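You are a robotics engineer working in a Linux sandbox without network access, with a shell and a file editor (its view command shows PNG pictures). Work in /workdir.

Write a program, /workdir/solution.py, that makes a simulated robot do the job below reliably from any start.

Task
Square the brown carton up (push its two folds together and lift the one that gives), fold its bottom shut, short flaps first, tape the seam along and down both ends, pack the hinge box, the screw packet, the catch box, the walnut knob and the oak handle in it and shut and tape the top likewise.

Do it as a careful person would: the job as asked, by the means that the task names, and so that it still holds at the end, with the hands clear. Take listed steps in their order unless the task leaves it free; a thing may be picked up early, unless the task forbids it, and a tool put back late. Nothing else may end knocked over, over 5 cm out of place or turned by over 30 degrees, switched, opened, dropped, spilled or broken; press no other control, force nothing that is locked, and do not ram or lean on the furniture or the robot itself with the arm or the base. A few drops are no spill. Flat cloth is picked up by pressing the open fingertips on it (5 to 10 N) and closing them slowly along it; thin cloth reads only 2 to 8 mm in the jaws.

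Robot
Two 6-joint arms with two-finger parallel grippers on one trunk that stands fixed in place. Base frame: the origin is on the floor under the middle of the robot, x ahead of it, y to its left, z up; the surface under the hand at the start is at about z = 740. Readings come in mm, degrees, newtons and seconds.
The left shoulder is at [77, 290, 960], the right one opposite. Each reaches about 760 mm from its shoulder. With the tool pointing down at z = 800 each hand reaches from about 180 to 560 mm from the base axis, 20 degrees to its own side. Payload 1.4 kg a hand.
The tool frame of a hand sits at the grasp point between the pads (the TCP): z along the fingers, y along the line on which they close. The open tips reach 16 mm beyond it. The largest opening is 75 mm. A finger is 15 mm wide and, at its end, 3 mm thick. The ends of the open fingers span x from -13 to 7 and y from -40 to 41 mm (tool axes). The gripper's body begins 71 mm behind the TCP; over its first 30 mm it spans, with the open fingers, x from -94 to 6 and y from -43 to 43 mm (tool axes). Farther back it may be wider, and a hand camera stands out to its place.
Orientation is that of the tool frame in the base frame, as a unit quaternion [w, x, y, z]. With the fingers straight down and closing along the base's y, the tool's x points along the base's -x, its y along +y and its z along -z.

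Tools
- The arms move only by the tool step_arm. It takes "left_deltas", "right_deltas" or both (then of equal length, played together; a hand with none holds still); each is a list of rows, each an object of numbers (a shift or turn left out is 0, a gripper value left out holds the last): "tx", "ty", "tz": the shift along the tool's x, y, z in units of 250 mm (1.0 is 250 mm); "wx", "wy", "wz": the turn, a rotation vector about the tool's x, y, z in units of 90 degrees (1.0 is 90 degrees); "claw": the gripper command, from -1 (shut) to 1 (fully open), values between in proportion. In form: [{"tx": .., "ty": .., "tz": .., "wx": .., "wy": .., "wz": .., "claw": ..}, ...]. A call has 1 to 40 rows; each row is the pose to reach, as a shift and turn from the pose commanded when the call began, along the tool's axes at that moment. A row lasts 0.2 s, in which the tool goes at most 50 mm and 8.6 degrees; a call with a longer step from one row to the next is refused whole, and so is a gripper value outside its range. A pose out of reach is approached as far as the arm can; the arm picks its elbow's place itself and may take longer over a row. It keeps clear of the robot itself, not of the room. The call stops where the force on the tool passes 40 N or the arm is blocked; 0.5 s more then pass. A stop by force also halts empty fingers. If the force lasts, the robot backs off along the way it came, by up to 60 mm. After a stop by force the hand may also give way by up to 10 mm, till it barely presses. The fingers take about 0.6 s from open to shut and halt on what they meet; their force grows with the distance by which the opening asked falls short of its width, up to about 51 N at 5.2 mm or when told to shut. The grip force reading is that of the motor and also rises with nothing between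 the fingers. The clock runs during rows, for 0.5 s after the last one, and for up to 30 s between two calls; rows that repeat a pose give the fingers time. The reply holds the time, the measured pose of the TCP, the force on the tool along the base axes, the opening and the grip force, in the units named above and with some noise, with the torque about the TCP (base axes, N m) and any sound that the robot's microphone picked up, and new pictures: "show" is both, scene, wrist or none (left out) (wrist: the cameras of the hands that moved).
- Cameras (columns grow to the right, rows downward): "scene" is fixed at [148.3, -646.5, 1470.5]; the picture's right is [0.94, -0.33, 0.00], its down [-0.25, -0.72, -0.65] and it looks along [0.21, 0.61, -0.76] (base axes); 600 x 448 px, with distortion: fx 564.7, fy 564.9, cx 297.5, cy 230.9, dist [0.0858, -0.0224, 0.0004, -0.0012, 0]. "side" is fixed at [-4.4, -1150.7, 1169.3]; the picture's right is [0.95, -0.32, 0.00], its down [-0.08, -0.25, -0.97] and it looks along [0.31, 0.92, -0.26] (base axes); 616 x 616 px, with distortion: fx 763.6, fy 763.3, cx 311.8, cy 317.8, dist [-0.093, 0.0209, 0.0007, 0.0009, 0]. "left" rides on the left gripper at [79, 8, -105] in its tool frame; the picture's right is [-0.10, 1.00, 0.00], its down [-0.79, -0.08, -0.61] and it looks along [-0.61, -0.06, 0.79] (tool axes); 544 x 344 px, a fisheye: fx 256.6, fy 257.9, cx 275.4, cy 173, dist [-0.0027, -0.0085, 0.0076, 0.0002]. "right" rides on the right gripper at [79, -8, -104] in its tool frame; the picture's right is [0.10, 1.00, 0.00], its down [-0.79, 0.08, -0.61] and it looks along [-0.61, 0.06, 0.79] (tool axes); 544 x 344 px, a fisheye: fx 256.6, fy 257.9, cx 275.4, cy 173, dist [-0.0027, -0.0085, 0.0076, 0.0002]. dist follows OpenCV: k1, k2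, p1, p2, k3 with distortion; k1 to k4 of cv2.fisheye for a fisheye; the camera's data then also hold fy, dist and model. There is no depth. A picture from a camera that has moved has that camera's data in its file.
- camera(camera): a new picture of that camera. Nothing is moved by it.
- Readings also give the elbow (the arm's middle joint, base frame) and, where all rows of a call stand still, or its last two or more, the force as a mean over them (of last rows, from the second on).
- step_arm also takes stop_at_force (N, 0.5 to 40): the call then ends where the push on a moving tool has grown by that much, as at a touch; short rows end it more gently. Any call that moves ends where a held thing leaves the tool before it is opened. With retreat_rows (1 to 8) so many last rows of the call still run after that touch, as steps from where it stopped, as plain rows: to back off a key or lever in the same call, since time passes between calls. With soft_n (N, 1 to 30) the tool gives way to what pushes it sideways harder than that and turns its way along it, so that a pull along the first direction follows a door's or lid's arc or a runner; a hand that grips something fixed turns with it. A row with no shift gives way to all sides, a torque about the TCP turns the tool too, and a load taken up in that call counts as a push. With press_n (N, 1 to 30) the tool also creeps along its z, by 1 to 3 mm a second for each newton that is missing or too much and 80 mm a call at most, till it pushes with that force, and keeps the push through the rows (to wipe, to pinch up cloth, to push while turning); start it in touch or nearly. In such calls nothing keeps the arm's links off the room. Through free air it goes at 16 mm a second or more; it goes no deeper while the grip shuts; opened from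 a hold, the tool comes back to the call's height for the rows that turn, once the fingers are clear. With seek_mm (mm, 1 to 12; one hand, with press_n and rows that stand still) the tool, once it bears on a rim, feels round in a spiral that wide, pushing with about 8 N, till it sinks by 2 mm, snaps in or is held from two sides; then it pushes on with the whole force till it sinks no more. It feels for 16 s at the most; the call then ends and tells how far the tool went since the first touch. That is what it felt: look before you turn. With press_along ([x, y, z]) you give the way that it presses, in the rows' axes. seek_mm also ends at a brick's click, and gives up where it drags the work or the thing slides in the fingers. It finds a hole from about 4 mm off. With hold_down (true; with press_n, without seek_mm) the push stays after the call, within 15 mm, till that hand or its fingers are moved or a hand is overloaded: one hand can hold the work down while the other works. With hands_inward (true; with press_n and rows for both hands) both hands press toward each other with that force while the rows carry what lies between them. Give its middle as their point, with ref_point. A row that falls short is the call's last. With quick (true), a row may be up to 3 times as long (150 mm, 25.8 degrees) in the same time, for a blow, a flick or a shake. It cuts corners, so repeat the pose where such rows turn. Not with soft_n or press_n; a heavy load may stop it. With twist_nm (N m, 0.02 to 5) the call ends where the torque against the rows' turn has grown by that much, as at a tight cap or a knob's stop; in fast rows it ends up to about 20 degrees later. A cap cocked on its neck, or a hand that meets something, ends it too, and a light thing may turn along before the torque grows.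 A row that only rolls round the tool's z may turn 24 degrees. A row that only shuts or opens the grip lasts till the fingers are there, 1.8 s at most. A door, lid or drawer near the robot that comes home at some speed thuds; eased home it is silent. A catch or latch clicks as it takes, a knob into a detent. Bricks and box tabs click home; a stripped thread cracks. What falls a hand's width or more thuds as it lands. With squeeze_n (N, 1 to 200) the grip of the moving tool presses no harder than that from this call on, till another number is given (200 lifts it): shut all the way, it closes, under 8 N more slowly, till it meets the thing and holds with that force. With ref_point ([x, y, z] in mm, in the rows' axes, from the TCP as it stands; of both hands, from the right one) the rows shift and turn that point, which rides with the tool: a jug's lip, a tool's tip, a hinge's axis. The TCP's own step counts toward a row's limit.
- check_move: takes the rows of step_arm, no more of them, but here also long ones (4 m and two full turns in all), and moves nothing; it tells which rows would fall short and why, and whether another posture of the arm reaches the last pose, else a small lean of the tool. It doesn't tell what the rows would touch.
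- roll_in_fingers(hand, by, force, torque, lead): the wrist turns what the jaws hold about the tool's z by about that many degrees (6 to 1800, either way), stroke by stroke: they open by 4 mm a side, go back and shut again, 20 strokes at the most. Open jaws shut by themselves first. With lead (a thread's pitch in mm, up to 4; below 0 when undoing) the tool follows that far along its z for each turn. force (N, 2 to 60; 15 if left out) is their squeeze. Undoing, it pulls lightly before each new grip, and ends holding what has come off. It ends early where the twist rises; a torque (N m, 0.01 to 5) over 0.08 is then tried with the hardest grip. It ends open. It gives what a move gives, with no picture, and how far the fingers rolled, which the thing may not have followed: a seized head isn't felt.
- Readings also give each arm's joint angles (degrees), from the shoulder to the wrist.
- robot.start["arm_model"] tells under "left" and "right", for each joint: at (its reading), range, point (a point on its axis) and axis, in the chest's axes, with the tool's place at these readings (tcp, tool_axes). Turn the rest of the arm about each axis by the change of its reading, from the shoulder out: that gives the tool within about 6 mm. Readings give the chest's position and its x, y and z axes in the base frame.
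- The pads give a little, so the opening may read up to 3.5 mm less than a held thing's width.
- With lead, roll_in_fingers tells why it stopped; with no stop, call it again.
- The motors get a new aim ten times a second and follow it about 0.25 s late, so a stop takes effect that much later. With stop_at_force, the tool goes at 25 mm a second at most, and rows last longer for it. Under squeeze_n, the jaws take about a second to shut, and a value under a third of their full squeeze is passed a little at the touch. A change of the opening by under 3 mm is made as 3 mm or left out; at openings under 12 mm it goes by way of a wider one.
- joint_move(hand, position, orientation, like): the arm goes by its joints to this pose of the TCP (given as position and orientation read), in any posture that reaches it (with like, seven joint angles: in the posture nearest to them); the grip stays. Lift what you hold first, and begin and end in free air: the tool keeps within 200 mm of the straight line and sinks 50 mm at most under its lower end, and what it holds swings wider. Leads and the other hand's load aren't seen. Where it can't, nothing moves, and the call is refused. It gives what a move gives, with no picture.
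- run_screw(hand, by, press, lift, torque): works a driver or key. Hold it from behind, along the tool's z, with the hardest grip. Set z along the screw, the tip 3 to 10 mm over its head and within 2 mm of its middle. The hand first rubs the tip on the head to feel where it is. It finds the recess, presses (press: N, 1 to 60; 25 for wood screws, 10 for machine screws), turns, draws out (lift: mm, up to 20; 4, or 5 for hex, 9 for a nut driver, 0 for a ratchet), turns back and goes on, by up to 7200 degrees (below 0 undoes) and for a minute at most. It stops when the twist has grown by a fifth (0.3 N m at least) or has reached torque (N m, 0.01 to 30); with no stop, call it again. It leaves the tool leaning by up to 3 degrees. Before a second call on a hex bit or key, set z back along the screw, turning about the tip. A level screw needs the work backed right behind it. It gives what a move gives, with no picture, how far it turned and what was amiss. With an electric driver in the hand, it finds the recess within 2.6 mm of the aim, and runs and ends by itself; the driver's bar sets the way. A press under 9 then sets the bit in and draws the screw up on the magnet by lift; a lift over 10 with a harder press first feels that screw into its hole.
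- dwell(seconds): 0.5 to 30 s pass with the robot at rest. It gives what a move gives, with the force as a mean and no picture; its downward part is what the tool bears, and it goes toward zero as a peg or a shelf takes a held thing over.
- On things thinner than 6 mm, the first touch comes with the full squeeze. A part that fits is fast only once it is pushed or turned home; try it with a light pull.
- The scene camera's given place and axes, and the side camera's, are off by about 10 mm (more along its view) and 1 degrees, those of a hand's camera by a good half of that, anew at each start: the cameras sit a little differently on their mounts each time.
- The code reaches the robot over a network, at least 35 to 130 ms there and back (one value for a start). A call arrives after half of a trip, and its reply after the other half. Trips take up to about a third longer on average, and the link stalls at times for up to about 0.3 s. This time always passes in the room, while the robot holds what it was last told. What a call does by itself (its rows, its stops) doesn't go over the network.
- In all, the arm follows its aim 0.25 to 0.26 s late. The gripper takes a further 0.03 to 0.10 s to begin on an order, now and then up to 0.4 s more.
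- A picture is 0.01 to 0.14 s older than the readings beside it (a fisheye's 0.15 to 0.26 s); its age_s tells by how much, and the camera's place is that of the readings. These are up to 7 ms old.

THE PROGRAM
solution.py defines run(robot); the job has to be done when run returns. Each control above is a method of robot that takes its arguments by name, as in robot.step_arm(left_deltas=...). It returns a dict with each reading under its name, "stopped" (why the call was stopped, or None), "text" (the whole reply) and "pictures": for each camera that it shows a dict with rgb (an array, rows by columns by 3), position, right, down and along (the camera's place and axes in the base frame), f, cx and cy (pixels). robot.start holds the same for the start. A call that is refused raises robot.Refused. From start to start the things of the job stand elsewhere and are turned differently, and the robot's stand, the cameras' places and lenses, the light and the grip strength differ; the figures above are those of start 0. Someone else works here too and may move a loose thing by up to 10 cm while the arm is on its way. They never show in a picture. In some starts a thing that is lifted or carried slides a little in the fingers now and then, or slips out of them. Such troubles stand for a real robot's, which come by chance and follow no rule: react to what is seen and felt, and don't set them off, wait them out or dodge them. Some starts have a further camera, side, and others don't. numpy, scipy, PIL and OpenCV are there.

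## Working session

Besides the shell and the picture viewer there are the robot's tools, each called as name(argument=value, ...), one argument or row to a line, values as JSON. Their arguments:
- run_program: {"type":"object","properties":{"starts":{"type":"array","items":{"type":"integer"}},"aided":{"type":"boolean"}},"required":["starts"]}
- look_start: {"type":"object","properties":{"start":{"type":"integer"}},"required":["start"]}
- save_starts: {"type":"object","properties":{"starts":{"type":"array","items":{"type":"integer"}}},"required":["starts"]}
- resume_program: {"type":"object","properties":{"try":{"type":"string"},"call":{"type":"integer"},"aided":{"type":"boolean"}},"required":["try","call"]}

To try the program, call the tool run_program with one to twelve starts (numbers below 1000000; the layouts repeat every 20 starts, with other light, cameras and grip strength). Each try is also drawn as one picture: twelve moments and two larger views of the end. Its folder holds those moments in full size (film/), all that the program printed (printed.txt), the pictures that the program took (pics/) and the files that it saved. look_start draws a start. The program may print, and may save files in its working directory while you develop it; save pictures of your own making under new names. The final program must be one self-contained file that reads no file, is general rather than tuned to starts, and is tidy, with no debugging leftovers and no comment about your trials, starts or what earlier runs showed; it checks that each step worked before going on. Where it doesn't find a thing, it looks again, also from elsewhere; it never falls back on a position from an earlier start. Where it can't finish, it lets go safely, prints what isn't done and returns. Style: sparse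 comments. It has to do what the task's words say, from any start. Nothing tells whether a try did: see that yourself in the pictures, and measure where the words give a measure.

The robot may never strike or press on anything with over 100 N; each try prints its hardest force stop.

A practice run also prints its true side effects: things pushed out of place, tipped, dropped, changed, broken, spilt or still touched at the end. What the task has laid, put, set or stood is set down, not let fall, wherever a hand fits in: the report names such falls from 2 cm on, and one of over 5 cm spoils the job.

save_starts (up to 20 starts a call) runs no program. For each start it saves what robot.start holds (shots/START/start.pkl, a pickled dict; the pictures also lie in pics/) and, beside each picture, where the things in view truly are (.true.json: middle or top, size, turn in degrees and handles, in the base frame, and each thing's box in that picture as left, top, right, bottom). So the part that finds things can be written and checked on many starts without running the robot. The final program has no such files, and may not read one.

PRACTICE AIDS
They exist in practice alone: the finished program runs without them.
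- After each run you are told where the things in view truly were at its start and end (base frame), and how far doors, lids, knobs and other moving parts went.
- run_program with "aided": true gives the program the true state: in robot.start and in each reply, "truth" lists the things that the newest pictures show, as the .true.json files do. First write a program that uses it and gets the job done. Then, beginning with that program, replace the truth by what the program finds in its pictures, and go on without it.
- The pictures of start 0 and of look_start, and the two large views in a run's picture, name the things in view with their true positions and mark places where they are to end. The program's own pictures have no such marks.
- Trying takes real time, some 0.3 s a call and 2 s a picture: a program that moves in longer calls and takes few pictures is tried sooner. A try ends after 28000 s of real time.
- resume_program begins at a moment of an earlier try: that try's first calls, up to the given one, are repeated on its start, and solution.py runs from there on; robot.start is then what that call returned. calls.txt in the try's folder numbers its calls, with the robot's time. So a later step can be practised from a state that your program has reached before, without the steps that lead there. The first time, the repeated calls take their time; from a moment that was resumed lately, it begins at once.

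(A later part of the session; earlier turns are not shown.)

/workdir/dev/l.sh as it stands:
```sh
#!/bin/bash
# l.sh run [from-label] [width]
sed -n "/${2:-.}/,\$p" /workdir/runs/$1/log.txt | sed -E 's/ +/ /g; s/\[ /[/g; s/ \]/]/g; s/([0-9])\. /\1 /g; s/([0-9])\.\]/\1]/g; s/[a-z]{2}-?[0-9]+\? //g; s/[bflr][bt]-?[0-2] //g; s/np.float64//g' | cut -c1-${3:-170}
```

run_program(
  starts=[61,62,63,64,70,72,73,78],
  aided=true,
)

```text
start 61: the program ran to its end; ended at 1008 s after 442 calls; force stops 0; side effects: none; picture: runs/088_start61/film.png
truly, at the start (base frame, mm): brown carton middle [423.0, -116.0, 742.0], turned -93.0 degrees; hinge box middle [612.0, 183.0, 761.0], turned -51.0 degrees; brown carton inside top [381.0, -114.0, 808.0], turned -93.0 degrees; screw packet middle [549.0, 113.0, 763.0], turned -40.0 degrees; catch box middle [477.0, 187.0, 759.0], turned -47.0 degrees; walnut knob middle [535.0, 262.0, 765.0], turned -135.0 degrees; oak handle middle [441.0, 288.0, 760.0], turned -129.0 degrees; brown carton left bottom flap middle [347.0, -82.0, 748.0], turned to 0.0 degrees (shut 90.0, open 0.0); brown carton front bottom flap middle [342.0, -112.0, 742.0], turned to 0.0 degrees (shut 90.0, open 0.0); brown carton left wall middle [424.0, -86.0, 748.0], turned to 2.0 degrees (shut 90.0, open 0.0); brown carton back bottom flap middle [335.0, -241.0, 750.0], turned to 0.0 degrees (shut 90.0, open 0.0); brown carton right bottom flap middle [338.0, -272.0, 744.0], turned to -0.0 degrees (shut 90.0, open 0.0); brown carton back wall middle [417.0, -245.0, 750.0], turned to 178.0 degrees (shut 90.0, open 0.0); brown carton left top flap middle [502.0, -89.0, 748.0], turned to 0.0 degrees (shut 90.0, open 0.0);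 fittings board middle [515.0, 214.0, 744.0], turned -135.0 degrees; brown carton right wall middle [415.0, -276.0, 744.0], turned to 2.0 degrees (shut 90.0, open 0.0)
truly, at the end (base frame, mm): brown carton middle [463.0, -44.0, 790.0], turned -44.0 degrees; hinge box middle [454.0, -152.0, 760.0], turned 44.0 degrees; brown carton inside top [416.0, -92.0, 748.0], turned -44.0 degrees; screw packet middle [409.0, -123.0, 760.0], turned 47.0 degrees; catch box middle [369.0, -66.0, 758.0], turned 43.0 degrees; walnut knob middle [445.0, -93.0, 763.0], turned -88.0 degrees; oak handle middle [401.0, -84.0, 758.0], turned -133.0 degrees; fittings board middle [515.0, 214.0, 744.0], turned -135.0 degrees; brown carton left wall middle [349.0, -27.0, 790.0], turned to 87.0 degrees (shut 90.0, open 0.0); brown carton left top flap middle [374.0, -48.0, 830.0], turned to 96.5 degrees (shut 90.0, open 0.0); blue tape gun middle [448.0, -575.0, 769.0], turned 21.0 degrees; brown carton front top flap middle [440.0, -68.0, 838.0], turned to 90.6 degrees (shut 90.0, open 0.0); brown carton left bottom flap middle [374.0, -49.0, 746.0], turned to 89.8 degrees (shut 90.0, open 0.0); brown carton back top flap middle [398.0, -120.0, 838.0], turned to 90.4 degrees (shut 90.0, open 0.0); brown carton front bottom flap middle [440.0, -68.0, 742.0], turned to 90.1 degrees (shut 90.0, open 0.0)
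truly, parts that move: brown carton left bottom flap turns from 90 (shut) to 0 (open) degrees: 0 at the start, 0 to 166.9 on the way, 89.8 at the end; brown carton front bottom flap turns from 90 (shut) to 0 (open) degrees: 0 at the start, -1.5 to 90.6 on the way, 90.1 at the end; brown carton left wall turns from 90 (shut) to 0 (open) degrees: 2 at the start, 2 to 135 on the way, 87 at the end; brown carton back bottom flap turns from 90 (shut) to 0 (open) degrees: 0 at the start, -15.6 to 90.6 on the way, 90.1 at the end; brown carton right bottom flap turns from 90 (shut) to 0 (open) degrees: -0 at the start, -0 to 168.3 on the way, 89.8 at the end; brown carton back wall turns from 90 (shut) to 0 (open) degrees: 178 at the start, 45 to 178 on the way, 93 at the end; brown carton left top flap turns from 90 (shut) to 0 (open) degrees: 0 at the start, -1.2 to 159.5 on the way, 96.5 at the end; brown carton right wall turns from 90 (shut) to 0 (open) degrees: 2 at the start, 2 to 135 on the way, 87 at the end
FAILED 235 pack the hinge box the hinge box is not under the hand

start 62: the program ran to its end; ended at 1334 s after 562 calls; force stops 0; side effects: none; picture: runs/088_start62/film.png
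truly, at the start (base frame, mm): brown carton middle [403.0, -121.0, 742.0], turned -77.0 degrees; hinge box middle [443.0, 331.0, 761.0], turned 74.0 degrees; brown carton inside top [362.0, -131.0, 808.0], turned -77.0 degrees; screw packet middle [536.0, 320.0, 763.0], turned 85.0 degrees; catch box middle [516.0, 219.0, 759.0], turned 78.0 degrees; walnut knob middle [421.0, 223.0, 765.0], turned -10.0 degrees; oak handle middle [454.0, 131.0, 760.0], turned -4.0 degrees; brown carton left bottom flap middle [320.0, -109.0, 748.0], turned to 0.0 degrees (shut 90.0, open 0.0); brown carton front bottom flap middle [323.0, -139.0, 742.0], turned to 0.0 degrees (shut 90.0, open 0.0); fittings board middle [472.0, 235.0, 744.0], turned -10.0 degrees; brown carton left wall middle [396.0, -92.0, 748.0], turned to 2.0 degrees (shut 90.0, open 0.0); brown carton left top flap middle [471.0, -74.0, 748.0], turned to 0.0 degrees (shut 90.0, open 0.0); brown carton back bottom flap middle [353.0, -266.0, 750.0], turned to 0.0 degrees (shut 90.0, open 0.0); brown carton front top flap middle [482.0, -103.0, 742.0], turned to 0.0 degrees (shut 90.0, open 0.0); brown carton back wall middle [432.0, -248.0, 750.0], turned to 178.0 degrees (shut 90.0, open 0.0); brown carton right bottom flap middle [363.0, -294.0, 744.0], turned to -0.0 degrees (shut 90.0, open 0.0)
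truly, at the end (base frame, mm): brown carton middle [467.0, -41.0, 790.0], turned -44.0 degrees; hinge box middle [456.0, -148.0, 760.0], turned 46.0 degrees; brown carton inside top [420.0, -89.0, 748.0], turned -44.0 degrees; screw packet middle [411.0, -119.0, 759.0], turned 47.0 degrees; catch box middle [369.0, -63.0, 758.0], turned 45.0 degrees; walnut knob middle [448.0, -85.0, 762.0], turned 51.0 degrees; oak handle middle [401.0, -81.0, 758.0], turned 47.0 degrees; fittings board middle [472.0, 235.0, 744.0], turned -10.0 degrees; brown carton left wall middle [353.0, -24.0, 790.0], turned to 87.1 degrees (shut 90.0, open 0.0); brown carton left top flap middle [377.0, -45.0, 830.0], turned to 97.0 degrees (shut 90.0, open 0.0); brown carton front top flap middle [444.0, -64.0, 838.0], turned to 90.6 degrees (shut 90.0, open 0.0); brown carton left bottom flap middle [378.0, -46.0, 745.0], turned to 89.7 degrees (shut 90.0, open 0.0); brown carton back top flap middle [402.0, -117.0, 838.0], turned to 90.4 degrees (shut 90.0, open 0.0); brown carton front bottom flap middle [444.0, -64.0, 742.0], turned to 90.0 degrees (shut 90.0, open 0.0); blue tape gun middle [517.0, -543.0, 769.0], turned -2.0 degrees
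truly, parts that move: brown carton left bottom flap turns from 90 (shut) to 0 (open) degrees: 0 at the start, 0 to 165.3 on the way, 89.7 at the end; brown carton front bottom flap turns from 90 (shut) to 0 (open) degrees: 0 at the start, -1.5 to 90.7 on the way, 90 at the end; brown carton left wall turns from 90 (shut) to 0 (open) degrees: 2 at the start, 2 to 135 on the way, 87.1 at the end; brown carton left top flap turns from 90 (shut) to 0 (open) degrees: 0 at the start, -2.2 to 158.4 on the way, 97 at the end; brown carton back bottom flap turns from 90 (shut) to 0 (open) degrees: 0 at the start, -15.6 to 90.7 on the way, 90 at the end; brown carton front top flap turns from 90 (shut) to 0 (open) degrees: 0 at the start, -10.5 to 90.6 on the way, 90.6 at the end; brown carton back wall turns from 90 (shut) to 0 (open) degrees: 178 at the start, 45 to 178 on the way, 92.9 at the end; brown carton right bottom flap turns from 90 (shut) to 0 (open) degrees: -0 at the start, -0 to 166.5 on the way, 89.7 at the end
FAILED 267 pack the hinge box the hinge box is not under the hand

start 63: the program ran to its end; ended at 1147 s after 504 calls; force stops 0; side effects: none; picture: runs/088_start63/film.png
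truly, at the start (base frame, mm): brown carton middle [397.0, -117.0, 742.0], turned -92.0 degrees; hinge box middle [420.0, 314.0, 761.0], turned 48.0 degrees; brown carton inside top [354.0, -115.0, 808.0], turned -92.0 degrees; screw packet middle [499.0, 263.0, 763.0], turned 59.0 degrees; catch box middle [436.0, 181.0, 759.0], turned 52.0 degrees; walnut knob middle [353.0, 226.0, 765.0], turned -36.0 degrees; oak handle middle [342.0, 129.0, 760.0], turned -30.0 degrees; brown carton front bottom flap middle [315.0, -114.0, 742.0], turned to 0.0 degrees (shut 90.0, open 0.0); brown carton left wall middle [397.0, -87.0, 748.0], turned to 2.0 degrees (shut 90.0, open 0.0); brown carton back wall middle [393.0, -246.0, 750.0], turned to 178.0 degrees (shut 90.0, open 0.0); brown carton left bottom flap middle [320.0, -84.0, 748.0], turned to 0.0 degrees (shut 90.0, open 0.0); brown carton back bottom flap middle [311.0, -244.0, 750.0], turned to 0.0 degrees (shut 90.0, open 0.0); brown carton right wall middle [392.0, -277.0, 744.0], turned to 2.0 degrees (shut 90.0, open 0.0); brown carton right bottom flap middle [314.0, -274.0, 744.0], turned to -0.0 degrees (shut 90.0, open 0.0); brown carton front top flap middle [478.0, -119.0, 742.0], turned to 0.0 degrees (shut 90.0, open 0.0); brown carton left top flap middle [475.0, -89.0, 748.0], turned to 0.0 degrees (shut 90.0, open 0.0)
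truly, at the end (base frame, mm): brown carton middle [478.0, -16.0, 794.0], turned -46.0 degrees; hinge box middle [463.0, -117.0, 762.0], turned 44.0 degrees; brown carton inside top [428.0, -61.0, 752.0], turned -46.0 degrees; screw packet middle [412.0, -87.0, 763.0], turned 42.0 degrees; catch box middle [369.0, -29.0, 765.0], turned 43.0 degrees; walnut knob middle [445.0, -54.0, 765.0], turned 21.0 degrees; oak handle middle [398.0, -46.0, 765.0], turned 40.0 degrees; fittings board middle [404.0, 215.0, 744.0], turned -36.0 degrees; brown carton left wall middle [364.0, 5.0, 798.0], turned to 87.2 degrees (shut 90.0, open 0.0); brown carton left top flap middle [390.0, -19.0, 837.0], turned to 97.1 degrees (shut 90.0, open 0.0); blue tape gun middle [403.0, -490.0, 769.0], turned -3.0 degrees; brown carton front top flap middle [455.0, -41.0, 842.0], turned to 90.6 degrees (shut 90.0, open 0.0); brown carton left bottom flap middle [387.0, -17.0, 752.0], turned to 90.0 degrees (shut 90.0, open 0.0); brown carton back top flap middle [411.0, -92.0, 842.0], turned to 90.4 degrees (shut 90.0, open 0.0); brown carton front bottom flap middle [452.0, -38.0, 746.0], turned to 90.3 degrees (shut 90.0, open 0.0); brown carton back wall middle [386.0, -114.0, 794.0], turned to 92.8 degrees (shut 90.0, open 0.0)
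truly, parts that move: brown carton front bottom flap turns from 90 (shut) to 0 (open) degrees: 0 at the start, -0.7 to 90.8 on the way, 90.3 at the end; brown carton left wall turns from 90 (shut) to 0 (open) degrees: 2 at the start, 2 to 135 on the way, 87.2 at the end; brown carton back wall turns from 90 (shut) to 0 (open) degrees: 178 at the start, 45 to 178 on the way, 92.8 at the end; brown carton left bottom flap turns from 90 (shut) to 0 (open) degrees: 0 at the start, 0 to 166.8 on the way, 90 at the end; brown carton back bottom flap turns from 90 (shut) to 0 (open) degrees: 0 at the start, -13.7 to 90.8 on the way, 90.2 at the end; brown carton right wall turns from 90 (shut) to 0 (open) degrees: 2 at the start, 2 to 135 on the way, 87.2 at the end; brown carton right bottom flap turns from 90 (shut) to 0 (open) degrees: -0 at the start, -0 to 167.8 on the way, 89.9 at the end; brown carton front top flap turns from 90 (shut) to 0 (open) degrees: 0 at the start, -16.9 to 90.6 on the way, 90.6 at the end
FAILED 305 pack the screw packet the screw packet is not under the hand

start 64: the program ran to its end; ended at 1117 s after 487 calls; force stops 0; side effects: none; picture: runs/088_start64/film.png
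truly, at the start (base frame, mm): brown carton middle [357.0, -202.0, 742.0], turned -98.0 degrees; hinge box middle [494.0, 306.0, 761.0], turned 52.0 degrees; brown carton inside top [315.0, -196.0, 808.0], turned -98.0 degrees; screw packet middle [576.0, 261.0, 763.0], turned 63.0 degrees; catch box middle [520.0, 175.0, 759.0], turned 56.0 degrees; walnut knob middle [434.0, 214.0, 765.0], turned -32.0 degrees; oak handle middle [430.0, 116.0, 760.0], turned -26.0 degrees; brown carton left bottom flap middle [284.0, -162.0, 748.0], turned to 0.0 degrees (shut 90.0, open 0.0); brown carton left wall middle [361.0, -172.0, 748.0], turned to 2.0 degrees (shut 90.0, open 0.0); brown carton front bottom flap middle [276.0, -191.0, 742.0], turned to 0.0 degrees (shut 90.0, open 0.0); fittings board middle [485.0, 206.0, 744.0], turned -32.0 degrees; brown carton left top flap middle [438.0, -183.0, 748.0], turned to 0.0 degrees (shut 90.0, open 0.0); brown carton front top flap middle [438.0, -213.0, 742.0], turned to 0.0 degrees (shut 90.0, open 0.0); brown carton back bottom flap middle [259.0, -320.0, 750.0], turned to 0.0 degrees (shut 90.0, open 0.0); brown carton back wall middle [339.0, -331.0, 750.0], turned to 178.0 degrees (shut 90.0, open 0.0); brown carton right bottom flap middle [258.0, -350.0, 744.0], turned to -0.0 degrees (shut 90.0, open 0.0)
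truly, at the end (base frame, mm): brown carton middle [468.0, -37.0, 790.0], turned -45.0 degrees; hinge box middle [458.0, -137.0, 760.0], turned 44.0 degrees; brown carton inside top [421.0, -84.0, 748.0], turned -45.0 degrees; screw packet middle [411.0, -113.0, 759.0], turned 46.0 degrees; catch box middle [369.0, -58.0, 758.0], turned 44.0 degrees; walnut knob middle [447.0, -83.0, 762.0], turned 26.0 degrees; oak handle middle [404.0, -75.0, 758.0], turned 45.0 degrees; blue tape gun middle [339.0, -502.0, 769.0], turned -19.0 degrees; fittings board middle [486.0, 206.0, 744.0], turned -32.0 degrees; brown carton left wall middle [354.0, -19.0, 790.0], turned to 87.0 degrees (shut 90.0, open 0.0); brown carton left top flap middle [379.0, -40.0, 830.0], turned to 96.4 degrees (shut 90.0, open 0.0); brown carton front top flap middle [444.0, -60.0, 838.0], turned to 90.6 degrees (shut 90.0, open 0.0); brown carton left bottom flap middle [379.0, -41.0, 746.0], turned to 89.8 degrees (shut 90.0, open 0.0); brown carton back top flap middle [402.0, -113.0, 838.0], turned to 90.4 degrees (shut 90.0, open 0.0); brown carton front bottom flap middle [444.0, -60.0, 742.0], turned to 90.1 degrees (shut 90.0, open 0.0)
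truly, parts that move: brown carton left bottom flap turns from 90 (shut) to 0 (open) degrees: 0 at the start, 0 to 165.2 on the way, 89.8 at the end; brown carton left wall turns from 90 (shut) to 0 (open) degrees: 2 at the start, 2 to 135 on the way, 87 at the end; brown carton front bottom flap turns from 90 (shut) to 0 (open) degrees: 0 at the start, -1.5 to 90.6 on the way, 90.1 at the end; brown carton left top flap turns from 90 (shut) to 0 (open) degrees: 0 at the start, -4.1 to 159.1 on the way, 96.4 at the end; brown carton front top flap turns from 90 (shut) to 0 (open) degrees: 0 at the start, -13 to 90.6 on the way, 90.6 at the end; brown carton back bottom flap turns from 90 (shut) to 0 (open) degrees: 0 at the start, -15.3 to 90.7 on the way, 90.1 at the end; brown carton back wall turns from 90 (shut) to 0 (open) degrees: 178 at the start, 45 to 178 on the way, 93 at the end; brown carton right bottom flap turns from 90 (shut) to 0 (open) degrees: -0 at the start, -0 to 166.9 on the way, 89.8 at the end
FAILED 264 pack the hinge box what the left hand held slipped out

start 70: the program ran to its end; ended at 928 s after 393 calls; force stops 0; side effects: none; picture: runs/088_start70/film.png
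truly, at the start (base frame, mm): brown carton middle [390.0, -185.0, 742.0], turned -111.0 degrees; hinge box middle [609.0, 149.0, 761.0], turned -39.0 degrees; brown carton inside top [350.0, -169.0, 808.0], turned -111.0 degrees; screw packet middle [562.0, 67.0, 763.0], turned -28.0 degrees; catch box middle [476.0, 125.0, 759.0], turned -35.0 degrees; walnut knob middle [517.0, 210.0, 765.0], turned -123.0 degrees; oak handle middle [420.0, 216.0, 760.0], turned -117.0 degrees; brown carton left wall middle [401.0, -157.0, 748.0], turned to 2.0 degrees (shut 90.0, open 0.0); brown carton left bottom flap middle [329.0, -128.0, 748.0], turned to 0.0 degrees (shut 90.0, open 0.0); brown carton front bottom flap middle [314.0, -155.0, 742.0], turned to 0.0 degrees (shut 90.0, open 0.0); brown carton left top flap middle [473.0, -185.0, 748.0], turned to 0.0 degrees (shut 90.0, open 0.0); brown carton front top flap middle [465.0, -214.0, 742.0], turned to 0.0 degrees (shut 90.0, open 0.0); brown carton back wall middle [342.0, -306.0, 750.0], turned to 178.0 degrees (shut 90.0, open 0.0); brown carton back bottom flap middle [266.0, -276.0, 750.0], turned to 0.0 degrees (shut 90.0, open 0.0); brown carton right wall middle [331.0, -334.0, 744.0], turned to 2.0 degrees (shut 90.0, open 0.0); brown carton back top flap middle [418.0, -335.0, 750.0], turned to 0.0 degrees (shut 90.0, open 0.0)
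truly, at the end (base frame, mm): brown carton middle [475.0, -25.0, 790.0], turned -46.0 degrees; hinge box middle [609.0, 149.0, 761.0], turned -39.0 degrees; brown carton inside top [427.0, -71.0, 748.0], turned -46.0 degrees; screw packet middle [562.0, 67.0, 763.0], turned -28.0 degrees; catch box middle [476.0, 125.0, 759.0], turned -35.0 degrees; walnut knob middle [517.0, 210.0, 765.0], turned -123.0 degrees; oak handle middle [420.0, 216.0, 760.0], turned -117.0 degrees; fittings board middle [508.0, 159.0, 744.0], turned -123.0 degrees; brown carton front top flap middle [477.0, -22.0, 871.0], turned to -6.0 degrees (shut 90.0, open 0.0); brown carton left top flap middle [361.0, -4.0, 867.0], turned to 1.2 degrees (shut 90.0, open 0.0); brown carton left wall middle [360.0, -3.0, 790.0], turned to 88.4 degrees (shut 90.0, open 0.0); brown carton left bottom flap middle [384.0, -26.0, 751.0], turned to 98.6 degrees (shut 90.0, open 0.0); brown carton front bottom flap middle [451.0, -48.0, 742.0], turned to 90.8 degrees (shut 90.0, open 0.0); brown carton right top flap middle [496.0, -142.0, 867.0], turned to 0.0 degrees (shut 90.0, open 0.0); brown carton back top flap middle [382.0, -120.0, 871.0], turned to 1.2 degrees (shut 90.0, open 0.0); brown carton back bottom flap middle [405.0, -97.0, 742.0], turned to 90.8 degrees (shut 90.0, open 0.0)
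truly, parts that move: brown carton left wall turns from 90 (shut) to 0 (open) degrees: 2 at the start, 2 to 135 on the way, 88.4 at the end; brown carton left bottom flap turns from 90 (shut) to 0 (open) degrees: 0 at the start, 0 to 166.3 on the way, 98.6 at the end; brown carton front bottom flap turns from 90 (shut) to 0 (open) degrees: 0 at the start, -1.3 to 90.9 on the way, 90.8 at the end; brown carton left top flap turns from 90 (shut) to 0 (open) degrees: 0 at the start, 0 to 4 on the way, 1.2 at the end; brown carton front top flap turns from 90 (shut) to 0 (open) degrees: 0 at the start, -13.3 to 1.7 on the way, -6 at the end; brown carton back wall turns from 90 (shut) to 0 (open) degrees: 178 at the start, 45 to 178 on the way, 91.6 at the end; brown carton back bottom flap turns from 90 (shut) to 0 (open) degrees: 0 at the start, -15.7 to 90.9 on the way, 90.8 at the end; brown carton right wall turns from 90 (shut) to 0 (open) degrees: 2 at the start, 2 to 135 on the way, 88.4 at the end
FAILED 255 pack the hinge box the hinge box is not under the hand
FAILED 275 pack the hinge box the hinge box is not under the hand
FAILED 295 pack the hinge box the hinge box is not under the hand
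FAILED 315 pack the hinge box the hinge box is not under the hand
FAILED 335 pack the hinge box the hinge box is not under the hand
FAILED 355 pack the hinge box the hinge box is not under the hand
FAILED 375 pack the hinge box the hinge box is not under the hand
FAILED 392 END could not pack the hinge box

start 72: the program ran to its end; ended at 1410 s after 485 calls; force stops 0; side effects: fit gun on the floor; fit board was pushed out of place; picture: runs/088_start72/film.png
truly, at the start (base frame, mm): brown carton middle [394.0, -131.0, 742.0], turned -106.0 degrees; hinge box middle [438.0, 201.0, 761.0], turned 162.0 degrees; brown carton inside top [354.0, -119.0, 808.0], turned -106.0 degrees; screw packet middle [453.0, 294.0, 763.0], turned 173.0 degrees; catch box middle [553.0, 270.0, 759.0], turned 166.0 degrees; walnut knob middle [545.0, 176.0, 765.0], turned 78.0 degrees; oak handle middle [638.0, 205.0, 760.0], turned 84.0 degrees; brown carton left bottom flap middle [329.0, -80.0, 748.0], turned to 0.0 degrees (shut 90.0, open 0.0); brown carton front bottom flap middle [316.0, -108.0, 742.0], turned to 0.0 degrees (shut 90.0, open 0.0); brown carton left wall middle [403.0, -102.0, 748.0], turned to 2.0 degrees (shut 90.0, open 0.0); brown carton back bottom flap middle [279.0, -232.0, 750.0], turned to 0.0 degrees (shut 90.0, open 0.0); fittings board middle [535.0, 227.0, 744.0], turned 78.0 degrees; brown carton right bottom flap middle [275.0, -262.0, 744.0], turned to -0.0 degrees (shut 90.0, open 0.0); brown carton back wall middle [357.0, -255.0, 750.0], turned to 178.0 degrees (shut 90.0, open 0.0); brown carton left top flap middle [477.0, -124.0, 748.0], turned to 0.0 degrees (shut 90.0, open 0.0); brown carton front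 top flap middle [472.0, -154.0, 742.0], turned to 0.0 degrees (shut 90.0, open 0.0)
truly, at the end (base frame, mm): brown carton middle [345.0, -132.0, 854.0], turned -40.0 degrees; hinge box middle [415.0, 245.0, 761.0], turned -163.0 degrees; brown carton inside top [388.0, -81.0, 896.0], turned -40.0 degrees; screw packet middle [374.0, 330.0, 763.0], turned -152.0 degrees; catch box middle [471.0, 367.0, 759.0], turned -160.0 degrees; walnut knob middle [517.0, 285.0, 765.0], turned 112.0 degrees; oak handle middle [578.0, 361.0, 760.0], turned 118.0 degrees; brown carton front bottom flap middle [362.0, -111.0, 922.0], turned to 53.6 degrees (shut 90.0, open 0.0); brown carton back bottom flap middle [417.0, -53.0, 922.0], turned to 53.5 degrees (shut 90.0, open 0.0); brown carton right bottom flap middle [439.0, -123.0, 892.0], turned to 101.1 degrees (shut 90.0, open 0.0); brown carton left bottom flap middle [340.0, -41.0, 893.0], turned to 99.3 degrees (shut 90.0, open 0.0); brown carton right wall middle [463.0, -145.0, 854.0], turned to 87.9 degrees (shut 90.0, open 0.0); brown carton back wall middle [435.0, -33.0, 854.0], turned to 92.1 degrees (shut 90.0, open 0.0); brown carton left wall middle [316.0, -19.0, 854.0], turned to 87.9 degrees (shut 90.0, open 0.0); brown carton front top flap middle [345.0, -131.0, 773.0], turned to 0.4 degrees (shut 90.0, open 0.0); brown carton right top flap middle [462.0, -144.0, 777.0], turned to 2.3 degrees (shut 90.0, open 0.0)
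truly, parts that move: brown carton left bottom flap turns from 90 (shut) to 0 (open) degrees: 0 at the start, 0 to 168.6 on the way, 99.3 at the end; brown carton front bottom flap turns from 90 (shut) to 0 (open) degrees: 0 at the start, -1.5 to 91.1 on the way, 53.6 at the end; brown carton left wall turns from 90 (shut) to 0 (open) degrees: 2 at the start, 2 to 135 on the way, 87.9 at the end; brown carton back bottom flap turns from 90 (shut) to 0 (open) degrees: 0 at the start, -12.9 to 91.2 on the way, 53.5 at the end; brown carton right bottom flap turns from 90 (shut) to 0 (open) degrees: -0 at the start, -0 to 168.3 on the way, 101.1 at the end; brown carton back wall turns from 90 (shut) to 0 (open) degrees: 178 at the start, 45 to 178 on the way, 92.1 at the end; brown carton left top flap turns from 90 (shut) to 0 (open) degrees: 0 at the start, 0 to 3.7 on the way, 1.2 at the end; brown carton front top flap turns from 90 (shut) to 0 (open) degrees: 0 at the start, -0.3 to 0.4 on the way, 0.4 at the end
FAILED 167 tape the bottom the tape's end did not stick
FAILED 248 tape the bottom the tape gun was not found
FAILED 288 tape the bottom the tape gun was not found
FAILED 328 tape the bottom the tape gun was not found
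FAILED 376 tape the bottom the tape gun was not found
FAILED 424 tape the bottom the tape gun was not found
FAILED 472 tape the bottom the tape gun was not found
FAILED 484 END could not tape the bottom

start 73: the program ran to its end; ended at 1312 s after 561 calls; force stops 0; side effects: none; picture: runs/088_start73/film.png
truly, at the start (base frame, mm): hinge box middle [659.0, 245.0, 761.0], turned 10.0 degrees; brown carton inside top [436.0, -192.0, 808.0], turned -105.0 degrees; screw packet middle [689.0, 156.0, 763.0], turned 21.0 degrees; catch box middle [590.0, 130.0, 759.0], turned 14.0 degrees; walnut knob middle [553.0, 217.0, 765.0], turned -74.0 degrees; oak handle middle [484.0, 148.0, 760.0], turned -68.0 degrees; brown carton left bottom flap middle [410.0, -154.0, 748.0], turned to 0.0 degrees (shut 90.0, open 0.0); brown carton front bottom flap middle [398.0, -182.0, 742.0], turned to 0.0 degrees (shut 90.0, open 0.0); brown carton back bottom flap middle [365.0, -307.0, 750.0], turned to 0.0 degrees (shut 90.0, open 0.0); brown carton left wall middle [485.0, -174.0, 748.0], turned to 2.0 degrees (shut 90.0, open 0.0); brown carton right bottom flap middle [361.0, -338.0, 744.0], turned to -0.0 degrees (shut 90.0, open 0.0); brown carton back wall middle [443.0, -329.0, 750.0], turned to 178.0 degrees (shut 90.0, open 0.0); brown carton right wall middle [435.0, -358.0, 744.0], turned to 2.0 degrees (shut 90.0, open 0.0); brown carton left top flap middle [560.0, -194.0, 748.0], turned to 0.0 degrees (shut 90.0, open 0.0); fittings board middle [585.0, 176.0, 744.0], turned -74.0 degrees; brown carton front top flap middle [556.0, -224.0, 742.0], turned to 0.0 degrees (shut 90.0, open 0.0)
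truly, at the end (base frame, mm): brown carton middle [480.0, -30.0, 790.0], turned -44.0 degrees; hinge box middle [478.0, -136.0, 760.0], turned 45.0 degrees; brown carton inside top [434.0, -78.0, 748.0], turned -44.0 degrees; screw packet middle [426.0, -112.0, 761.0], turned 42.0 degrees; catch box middle [385.0, -58.0, 758.0], turned 46.0 degrees; walnut knob middle [466.0, -76.0, 763.0], turned -16.0 degrees; oak handle middle [417.0, -71.0, 756.0], turned 51.0 degrees; brown carton left wall middle [366.0, -13.0, 790.0], turned to 87.0 degrees (shut 90.0, open 0.0); brown carton left top flap middle [391.0, -35.0, 831.0], turned to 96.2 degrees (shut 90.0, open 0.0); brown carton front top flap middle [457.0, -54.0, 838.0], turned to 90.6 degrees (shut 90.0, open 0.0); fittings board middle [585.0, 176.0, 744.0], turned -74.0 degrees; brown carton left bottom flap middle [391.0, -35.0, 746.0], turned to 89.8 degrees (shut 90.0, open 0.0); brown carton back top flap middle [415.0, -107.0, 838.0], turned to 90.4 degrees (shut 90.0, open 0.0); brown carton front bottom flap middle [457.0, -54.0, 742.0], turned to 90.1 degrees (shut 90.0, open 0.0)
truly, parts that move: brown carton left bottom flap turns from 90 (shut) to 0 (open) degrees: 0 at the start, 0 to 165.8 on the way, 89.8 at the end; brown carton front bottom flap turns from 90 (shut) to 0 (open) degrees: 0 at the start, -1.5 to 90.7 on the way, 90.1 at the end; brown carton back bottom flap turns from 90 (shut) to 0 (open) degrees: 0 at the start, -15.3 to 90.8 on the way, 90.1 at the end; brown carton left wall turns from 90 (shut) to 0 (open) degrees: 2 at the start, 2 to 135 on the way, 87 at the end; brown carton right bottom flap turns from 90 (shut) to 0 (open) degrees: -0 at the start, -0 to 168.1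 on the way, 89.8 at the end; brown carton back wall turns from 90 (shut) to 0 (open) degrees: 178 at the start, 45 to 178 on the way, 93 at the end; brown carton right wall turns from 90 (shut) to 0 (open) degrees: 2 at the start, 2 to 135 on the way, 87 at the end; brown carton left top flap turns from 90 (shut) to 0 (open) degrees: 0 at the start, 0 to 158.2 on the way, 96.2 at the end
FAILED 430 tape the top what the right hand held slipped out

start 78: the program ran to its end; ended at 1132 s after 484 calls; force stops 0; side effects: none; picture: runs/088_start78/film.png
truly, at the start (base frame, mm): hinge box middle [442.0, 192.0, 761.0], turned 162.0 degrees; brown carton inside top [432.0, -149.0, 808.0], turned -87.0 degrees; screw packet middle [457.0, 285.0, 763.0], turned 173.0 degrees; catch box middle [558.0, 261.0, 759.0], turned 166.0 degrees; walnut knob middle [549.0, 167.0, 765.0], turned 78.0 degrees; oak handle middle [643.0, 196.0, 760.0], turned 84.0 degrees; brown carton left bottom flap middle [395.0, -121.0, 748.0], turned to 0.0 degrees (shut 90.0, open 0.0); brown carton front bottom flap middle [392.0, -151.0, 742.0], turned to 0.0 degrees (shut 90.0, open 0.0); brown carton back bottom flap middle [399.0, -281.0, 750.0], turned to 0.0 degrees (shut 90.0, open 0.0); brown carton left wall middle [472.0, -117.0, 748.0], turned to 2.0 degrees (shut 90.0, open 0.0); brown carton right bottom flap middle [404.0, -311.0, 744.0], turned to -0.0 degrees (shut 90.0, open 0.0); brown carton back wall middle [480.0, -277.0, 750.0], turned to 178.0 degrees (shut 90.0, open 0.0); fittings board middle [540.0, 218.0, 744.0], turned 78.0 degrees; brown carton left top flap middle [549.0, -113.0, 748.0], turned to 0.0 degrees (shut 90.0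, open 0.0); brown carton right wall middle [482.0, -307.0, 744.0], turned to 2.0 degrees (shut 90.0, open 0.0); brown carton front top flap middle [555.0, -143.0, 742.0], turned to 0.0 degrees (shut 90.0, open 0.0)
truly, at the end (base frame, mm): brown carton middle [481.0, -32.0, 790.0], turned -45.0 degrees; hinge box middle [474.0, -136.0, 760.0], turned -135.0 degrees; brown carton inside top [434.0, -79.0, 748.0], turned -45.0 degrees; screw packet middle [429.0, -110.0, 761.0], turned -134.0 degrees; catch box middle [389.0, -53.0, 758.0], turned -136.0 degrees; walnut knob middle [465.0, -77.0, 763.0], turned 138.0 degrees; oak handle middle [422.0, -73.0, 756.0], turned -134.0 degrees; brown carton left wall middle [367.0, -13.0, 790.0], turned to 87.7 degrees (shut 90.0, open 0.0); brown carton left top flap middle [391.0, -36.0, 831.0], turned to 95.4 degrees (shut 90.0, open 0.0); fittings board middle [540.0, 218.0, 744.0], turned 78.0 degrees; brown carton front top flap middle [458.0, -56.0, 838.0], turned to 90.6 degrees (shut 90.0, open 0.0); brown carton left bottom flap middle [391.0, -36.0, 746.0], turned to 89.8 degrees (shut 90.0, open 0.0); brown carton back top flap middle [414.0, -107.0, 838.0], turned to 90.5 degrees (shut 90.0, open 0.0); blue tape gun middle [511.0, -518.0, 769.0], turned 2.0 degrees; brown carton front bottom flap middle [458.0, -56.0, 742.0], turned to 90.2 degrees (shut 90.0, open 0.0)
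truly, parts that move: brown carton left bottom flap turns from 90 (shut) to 0 (open) degrees: 0 at the start, 0 to 166.8 on the way, 89.8 at the end; brown carton front bottom flap turns from 90 (shut) to 0 (open) degrees: 0 at the start, -1.3 to 90.8 on the way, 90.2 at the end; brown carton back bottom flap turns from 90 (shut) to 0 (open) degrees: 0 at the start, -22.6 to 90.9 on the way, 90.2 at the end; brown carton left wall turns from 90 (shut) to 0 (open) degrees: 2 at the start, 2 to 135 on the way, 87.7 at the end; brown carton right bottom flap turns from 90 (shut) to 0 (open) degrees: -0 at the start, -0 to 168.3 on the way, 89.8 at the end; brown carton back wall turns from 90 (shut) to 0 (open) degrees: 178 at the start, 45 to 178 on the way, 92.3 at the end; brown carton left top flap turns from 90 (shut) to 0 (open) degrees: 0 at the start, 0 to 157.7 on the way, 95.4 at the end; brown carton right wall turns from 90 (shut) to 0 (open) degrees: 2 at the start, 2 to 135 on the way, 87.7 at the end
```

```bash
cd /workdir && ls runs | tail -12 && wc -l src/*.py && dev/l.sh 088_start70 2>/dev/null | tail -70
```

```text
084_start57
085_start57
086_start57
087_start57
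088_start61
088_start62
088_start63
088_start64
088_start70
088_start72
088_start73
088_start78
    67 src/10_geometry.py
    83 src/20_arm.py
   187 src/30_view.py
   113 src/40_fit.py
   135 src/45_shapes.py
   274 src/50_rig.py
   351 src/60_survey.py
   137 src/70_moves.py
   721 src/80_job.py
  2068 total
292 hinge box [605.7 155.2 139.9 4] 0.93 1.00 | [609, 149, 761] -39 t0
292 hinge box [597.7 152.2 138.3 3.4] 0.78 0.65 | [609, 149, 761] -39 t0
292 room to work 11.56
292 ## pack the hinge box 1193
292 grasp hinge box [319.9 20 0 0] 24.93
293 grasp hinge box [319.9 20 0 0] 24.93
295 close [601.6 155.3 140 7.3] 0.35 0.97 | [609, 149, 761] -39 t0
295 FAILED pack the hinge box the hinge box is not under the hand [('pack', 1960), ('pick', 1927), ('confirm_fitting', 1185)]
296 failed [[-2.7, -0.4, -0.5], [0.0, 0.01, 0.05], [0.4, 0.2, 1.5], [0.06, 0.06, -0.01]] | C[475, -25, 790] y-46 t90 fb91 lb99 rb100 ft-6 lw88 rw88 
296 ## find the carton again 1203
307 identify (99, False, array([425., -69., -47., 2., -2., -4., -8., 5]), 0.95) | [428 -72.5] -45.6 | C[475, -25, 790] y-46 t90 bb91 lb99 ft-6 lw88 rw88 
307 room to work 11.67
307 ## find the hinge box 1233
312 hinge box [605.9 155.6 139.9 3.7] 0.94 1.00 | [609, 149, 761] -39 t0
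312 hinge box [597.9 152.3 138.9 3.9] 0.80 0.58 | [609, 149, 761] -39 t0
312 room to work 11.67
312 ## pack the hinge box 1254
312 grasp hinge box [319.9 20 0 0] 24.76
313 grasp hinge box [319.9 20 0 0] 24.76
315 close [602 155 140.4 6.7] 0.35 0.95 | [609, 149, 761] -39 t0
315 FAILED pack the hinge box the hinge box is not under the hand [('pack', 1960), ('pick', 1927), ('confirm_fitting', 1185)]
316 failed [[-2.4, 0.5, -0.7], [0.0, 0.04, 0.01], [0.0, -1.3, -0.2], [0.01, -0.01, 0.01]] | C[475, -25, 790] y-46 t90 fb91 lb99 rb100 ft-6 lw88 rw88 
316 ## find the carton again 1265
327 identify (99, False, array([425., -69., -47., 1., -2., -4., -8., 5]), 0.95) | [428 -72.5] -45.6 | C[475, -25, 790] y-46 t90 bb91 lb99 ft-6 lw88 rw88 
327 room to work 11.32
327 ## find the hinge box 1294
332 hinge box [605.5 155 139.9 4.1] 0.92 1.00 | [609, 149, 761] -39 t0
332 hinge box [598.2 150.4 139.5 5.7] 0.77 0.65 | [609, 149, 761] -39 t0
332 room to work 11.32
332 ## pack the hinge box 1313
332 grasp hinge box [319.9 20 0 0] 25.20
333 grasp hinge box [319.9 20 0 0] 25.20
335 close [605.5 152.4 141.3 4.1] 0.10 0.24 | [609, 149, 761] -39 t0
335 FAILED pack the hinge box the hinge box is not under the hand [('pack', 1960), ('pick', 1927), ('confirm_fitting', 1185)]
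336 failed [[-3.6, 1.3, -0.2], [0.0, 0.0, 0.03], [-0.1, 0.3, -1.6], [-0.04, 0.02, 0.03]] | C[475, -25, 790] y-46 t90 fb91 lb99 rb100 ft-6 lw88 rw88 
336 ## find the carton again 1324
347 identify (99, False, array([425., -69., -47., 1., -3., -4., -8., 5]), 0.95) | [428 -72.5] -45.6 | C[475, -25, 790] y-46 t90 bb91 lb99 ft-6 lw88 rw88 
347 room to work 11.36
347 ## find the hinge box 1352
352 hinge box [605.7 155.2 140.1 3.8] 0.92 1.00 | [609, 149, 761] -39 t0
352 hinge box [598.8 150.9 139.4 4.2] 0.76 0.65 | [609, 149, 761] -39 t0
352 room to work 11.36
352 ## pack the hinge box 1370
352 grasp hinge box [320.1 20 0 0] 25.23
353 grasp hinge box [320.1 20 0 0] 25.23
355 close [601.9 155.4 140.1 7] 0.35 0.96 | [609, 149, 761] -39 t0
355 FAILED pack the hinge box the hinge box is not under the hand [('pack', 1960), ('pick', 1927), ('confirm_fitting', 1185)]
356 failed [[-3.6, 1.7, -0.4], [-0.01, -0.03, -0.01], [0.0, -0.8, 0.3], [0.03, 0.04, 0.02]] | C[475, -25, 790] y-46 t90 fb91 lb99 rb100 ft-6 lw88 rw88 
356 ## find the carton again 1383
367 identify (99, False, array([425., -69., -47., 2., -3., -3., -8., 5]), 0.95) | [428 -72.5] -45.6 | C[475, -25, 790] y-46 t90 bb91 lb99 ft-6 lw88 rw88 
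367 room to work 11.56
367 ## find the hinge box 1415
372 hinge box [605.6 155.1 139.9 4.2] 0.94 1.00 | [609, 149, 761] -39 t0
372 hinge box [599.1 150.9 139.5 3.6] 0.80 0.66 | [609, 149, 761] -39 t0
372 room to work 11.56
372 ## pack the hinge box 1434
372 grasp hinge box [319.9 20 0 0] 25.05
373 grasp hinge box [319.9 20 0 0] 25.05
375 close [601.6 155.2 140.2 7.6] 0.33 0.89 | [609, 149, 761] -39 t0
375 FAILED pack the hinge box the hinge box is not under the hand [('pack', 1960), ('pick', 1927), ('confirm_fitting', 1185)]
376 failed [[1.7, 0.2, 0.0], [0.01, 0.01, 0.0], [0.6, -0.4, 0.5], [0.0, 0.02, -0.02]] | C[475, -25, 790] y-46 t90 fb91 lb99 rb100 ft-6 lw88 rw88 
376 ## find the carton again 1444
387 identify (99, False, array([425., -69., -47., 2., -1., -4., -8., 5]), 0.95) | [428 -72.5] -45.6 | C[475, -25, 790] y-46 t90 bb91 lb99 ft-6 lw88 rw88 
387 room to work 11.17
387 ## find the hinge box 1472
392 hinge box [605.7 155.6 139.8 4.3] 0.92 1.00 | [609, 149, 761] -39 t0
392 hinge box [597.8 152.3 138.3 3.5] 0.78 0.66 | [609, 149, 761] -39 t0
392 room to work 11.17
392 FAILED END could not pack the hinge box [('work', 2059)]
393 failed [[-3.8, 1.0, 0.1], [0.03, 0.01, 0.03], [0.8, -1.6, 0.2], [-0.01, 0.01, 0.02]] | C[475, -25, 790] y-46 t90 bb91 fb91 lb99 ft-6 lw88 
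```

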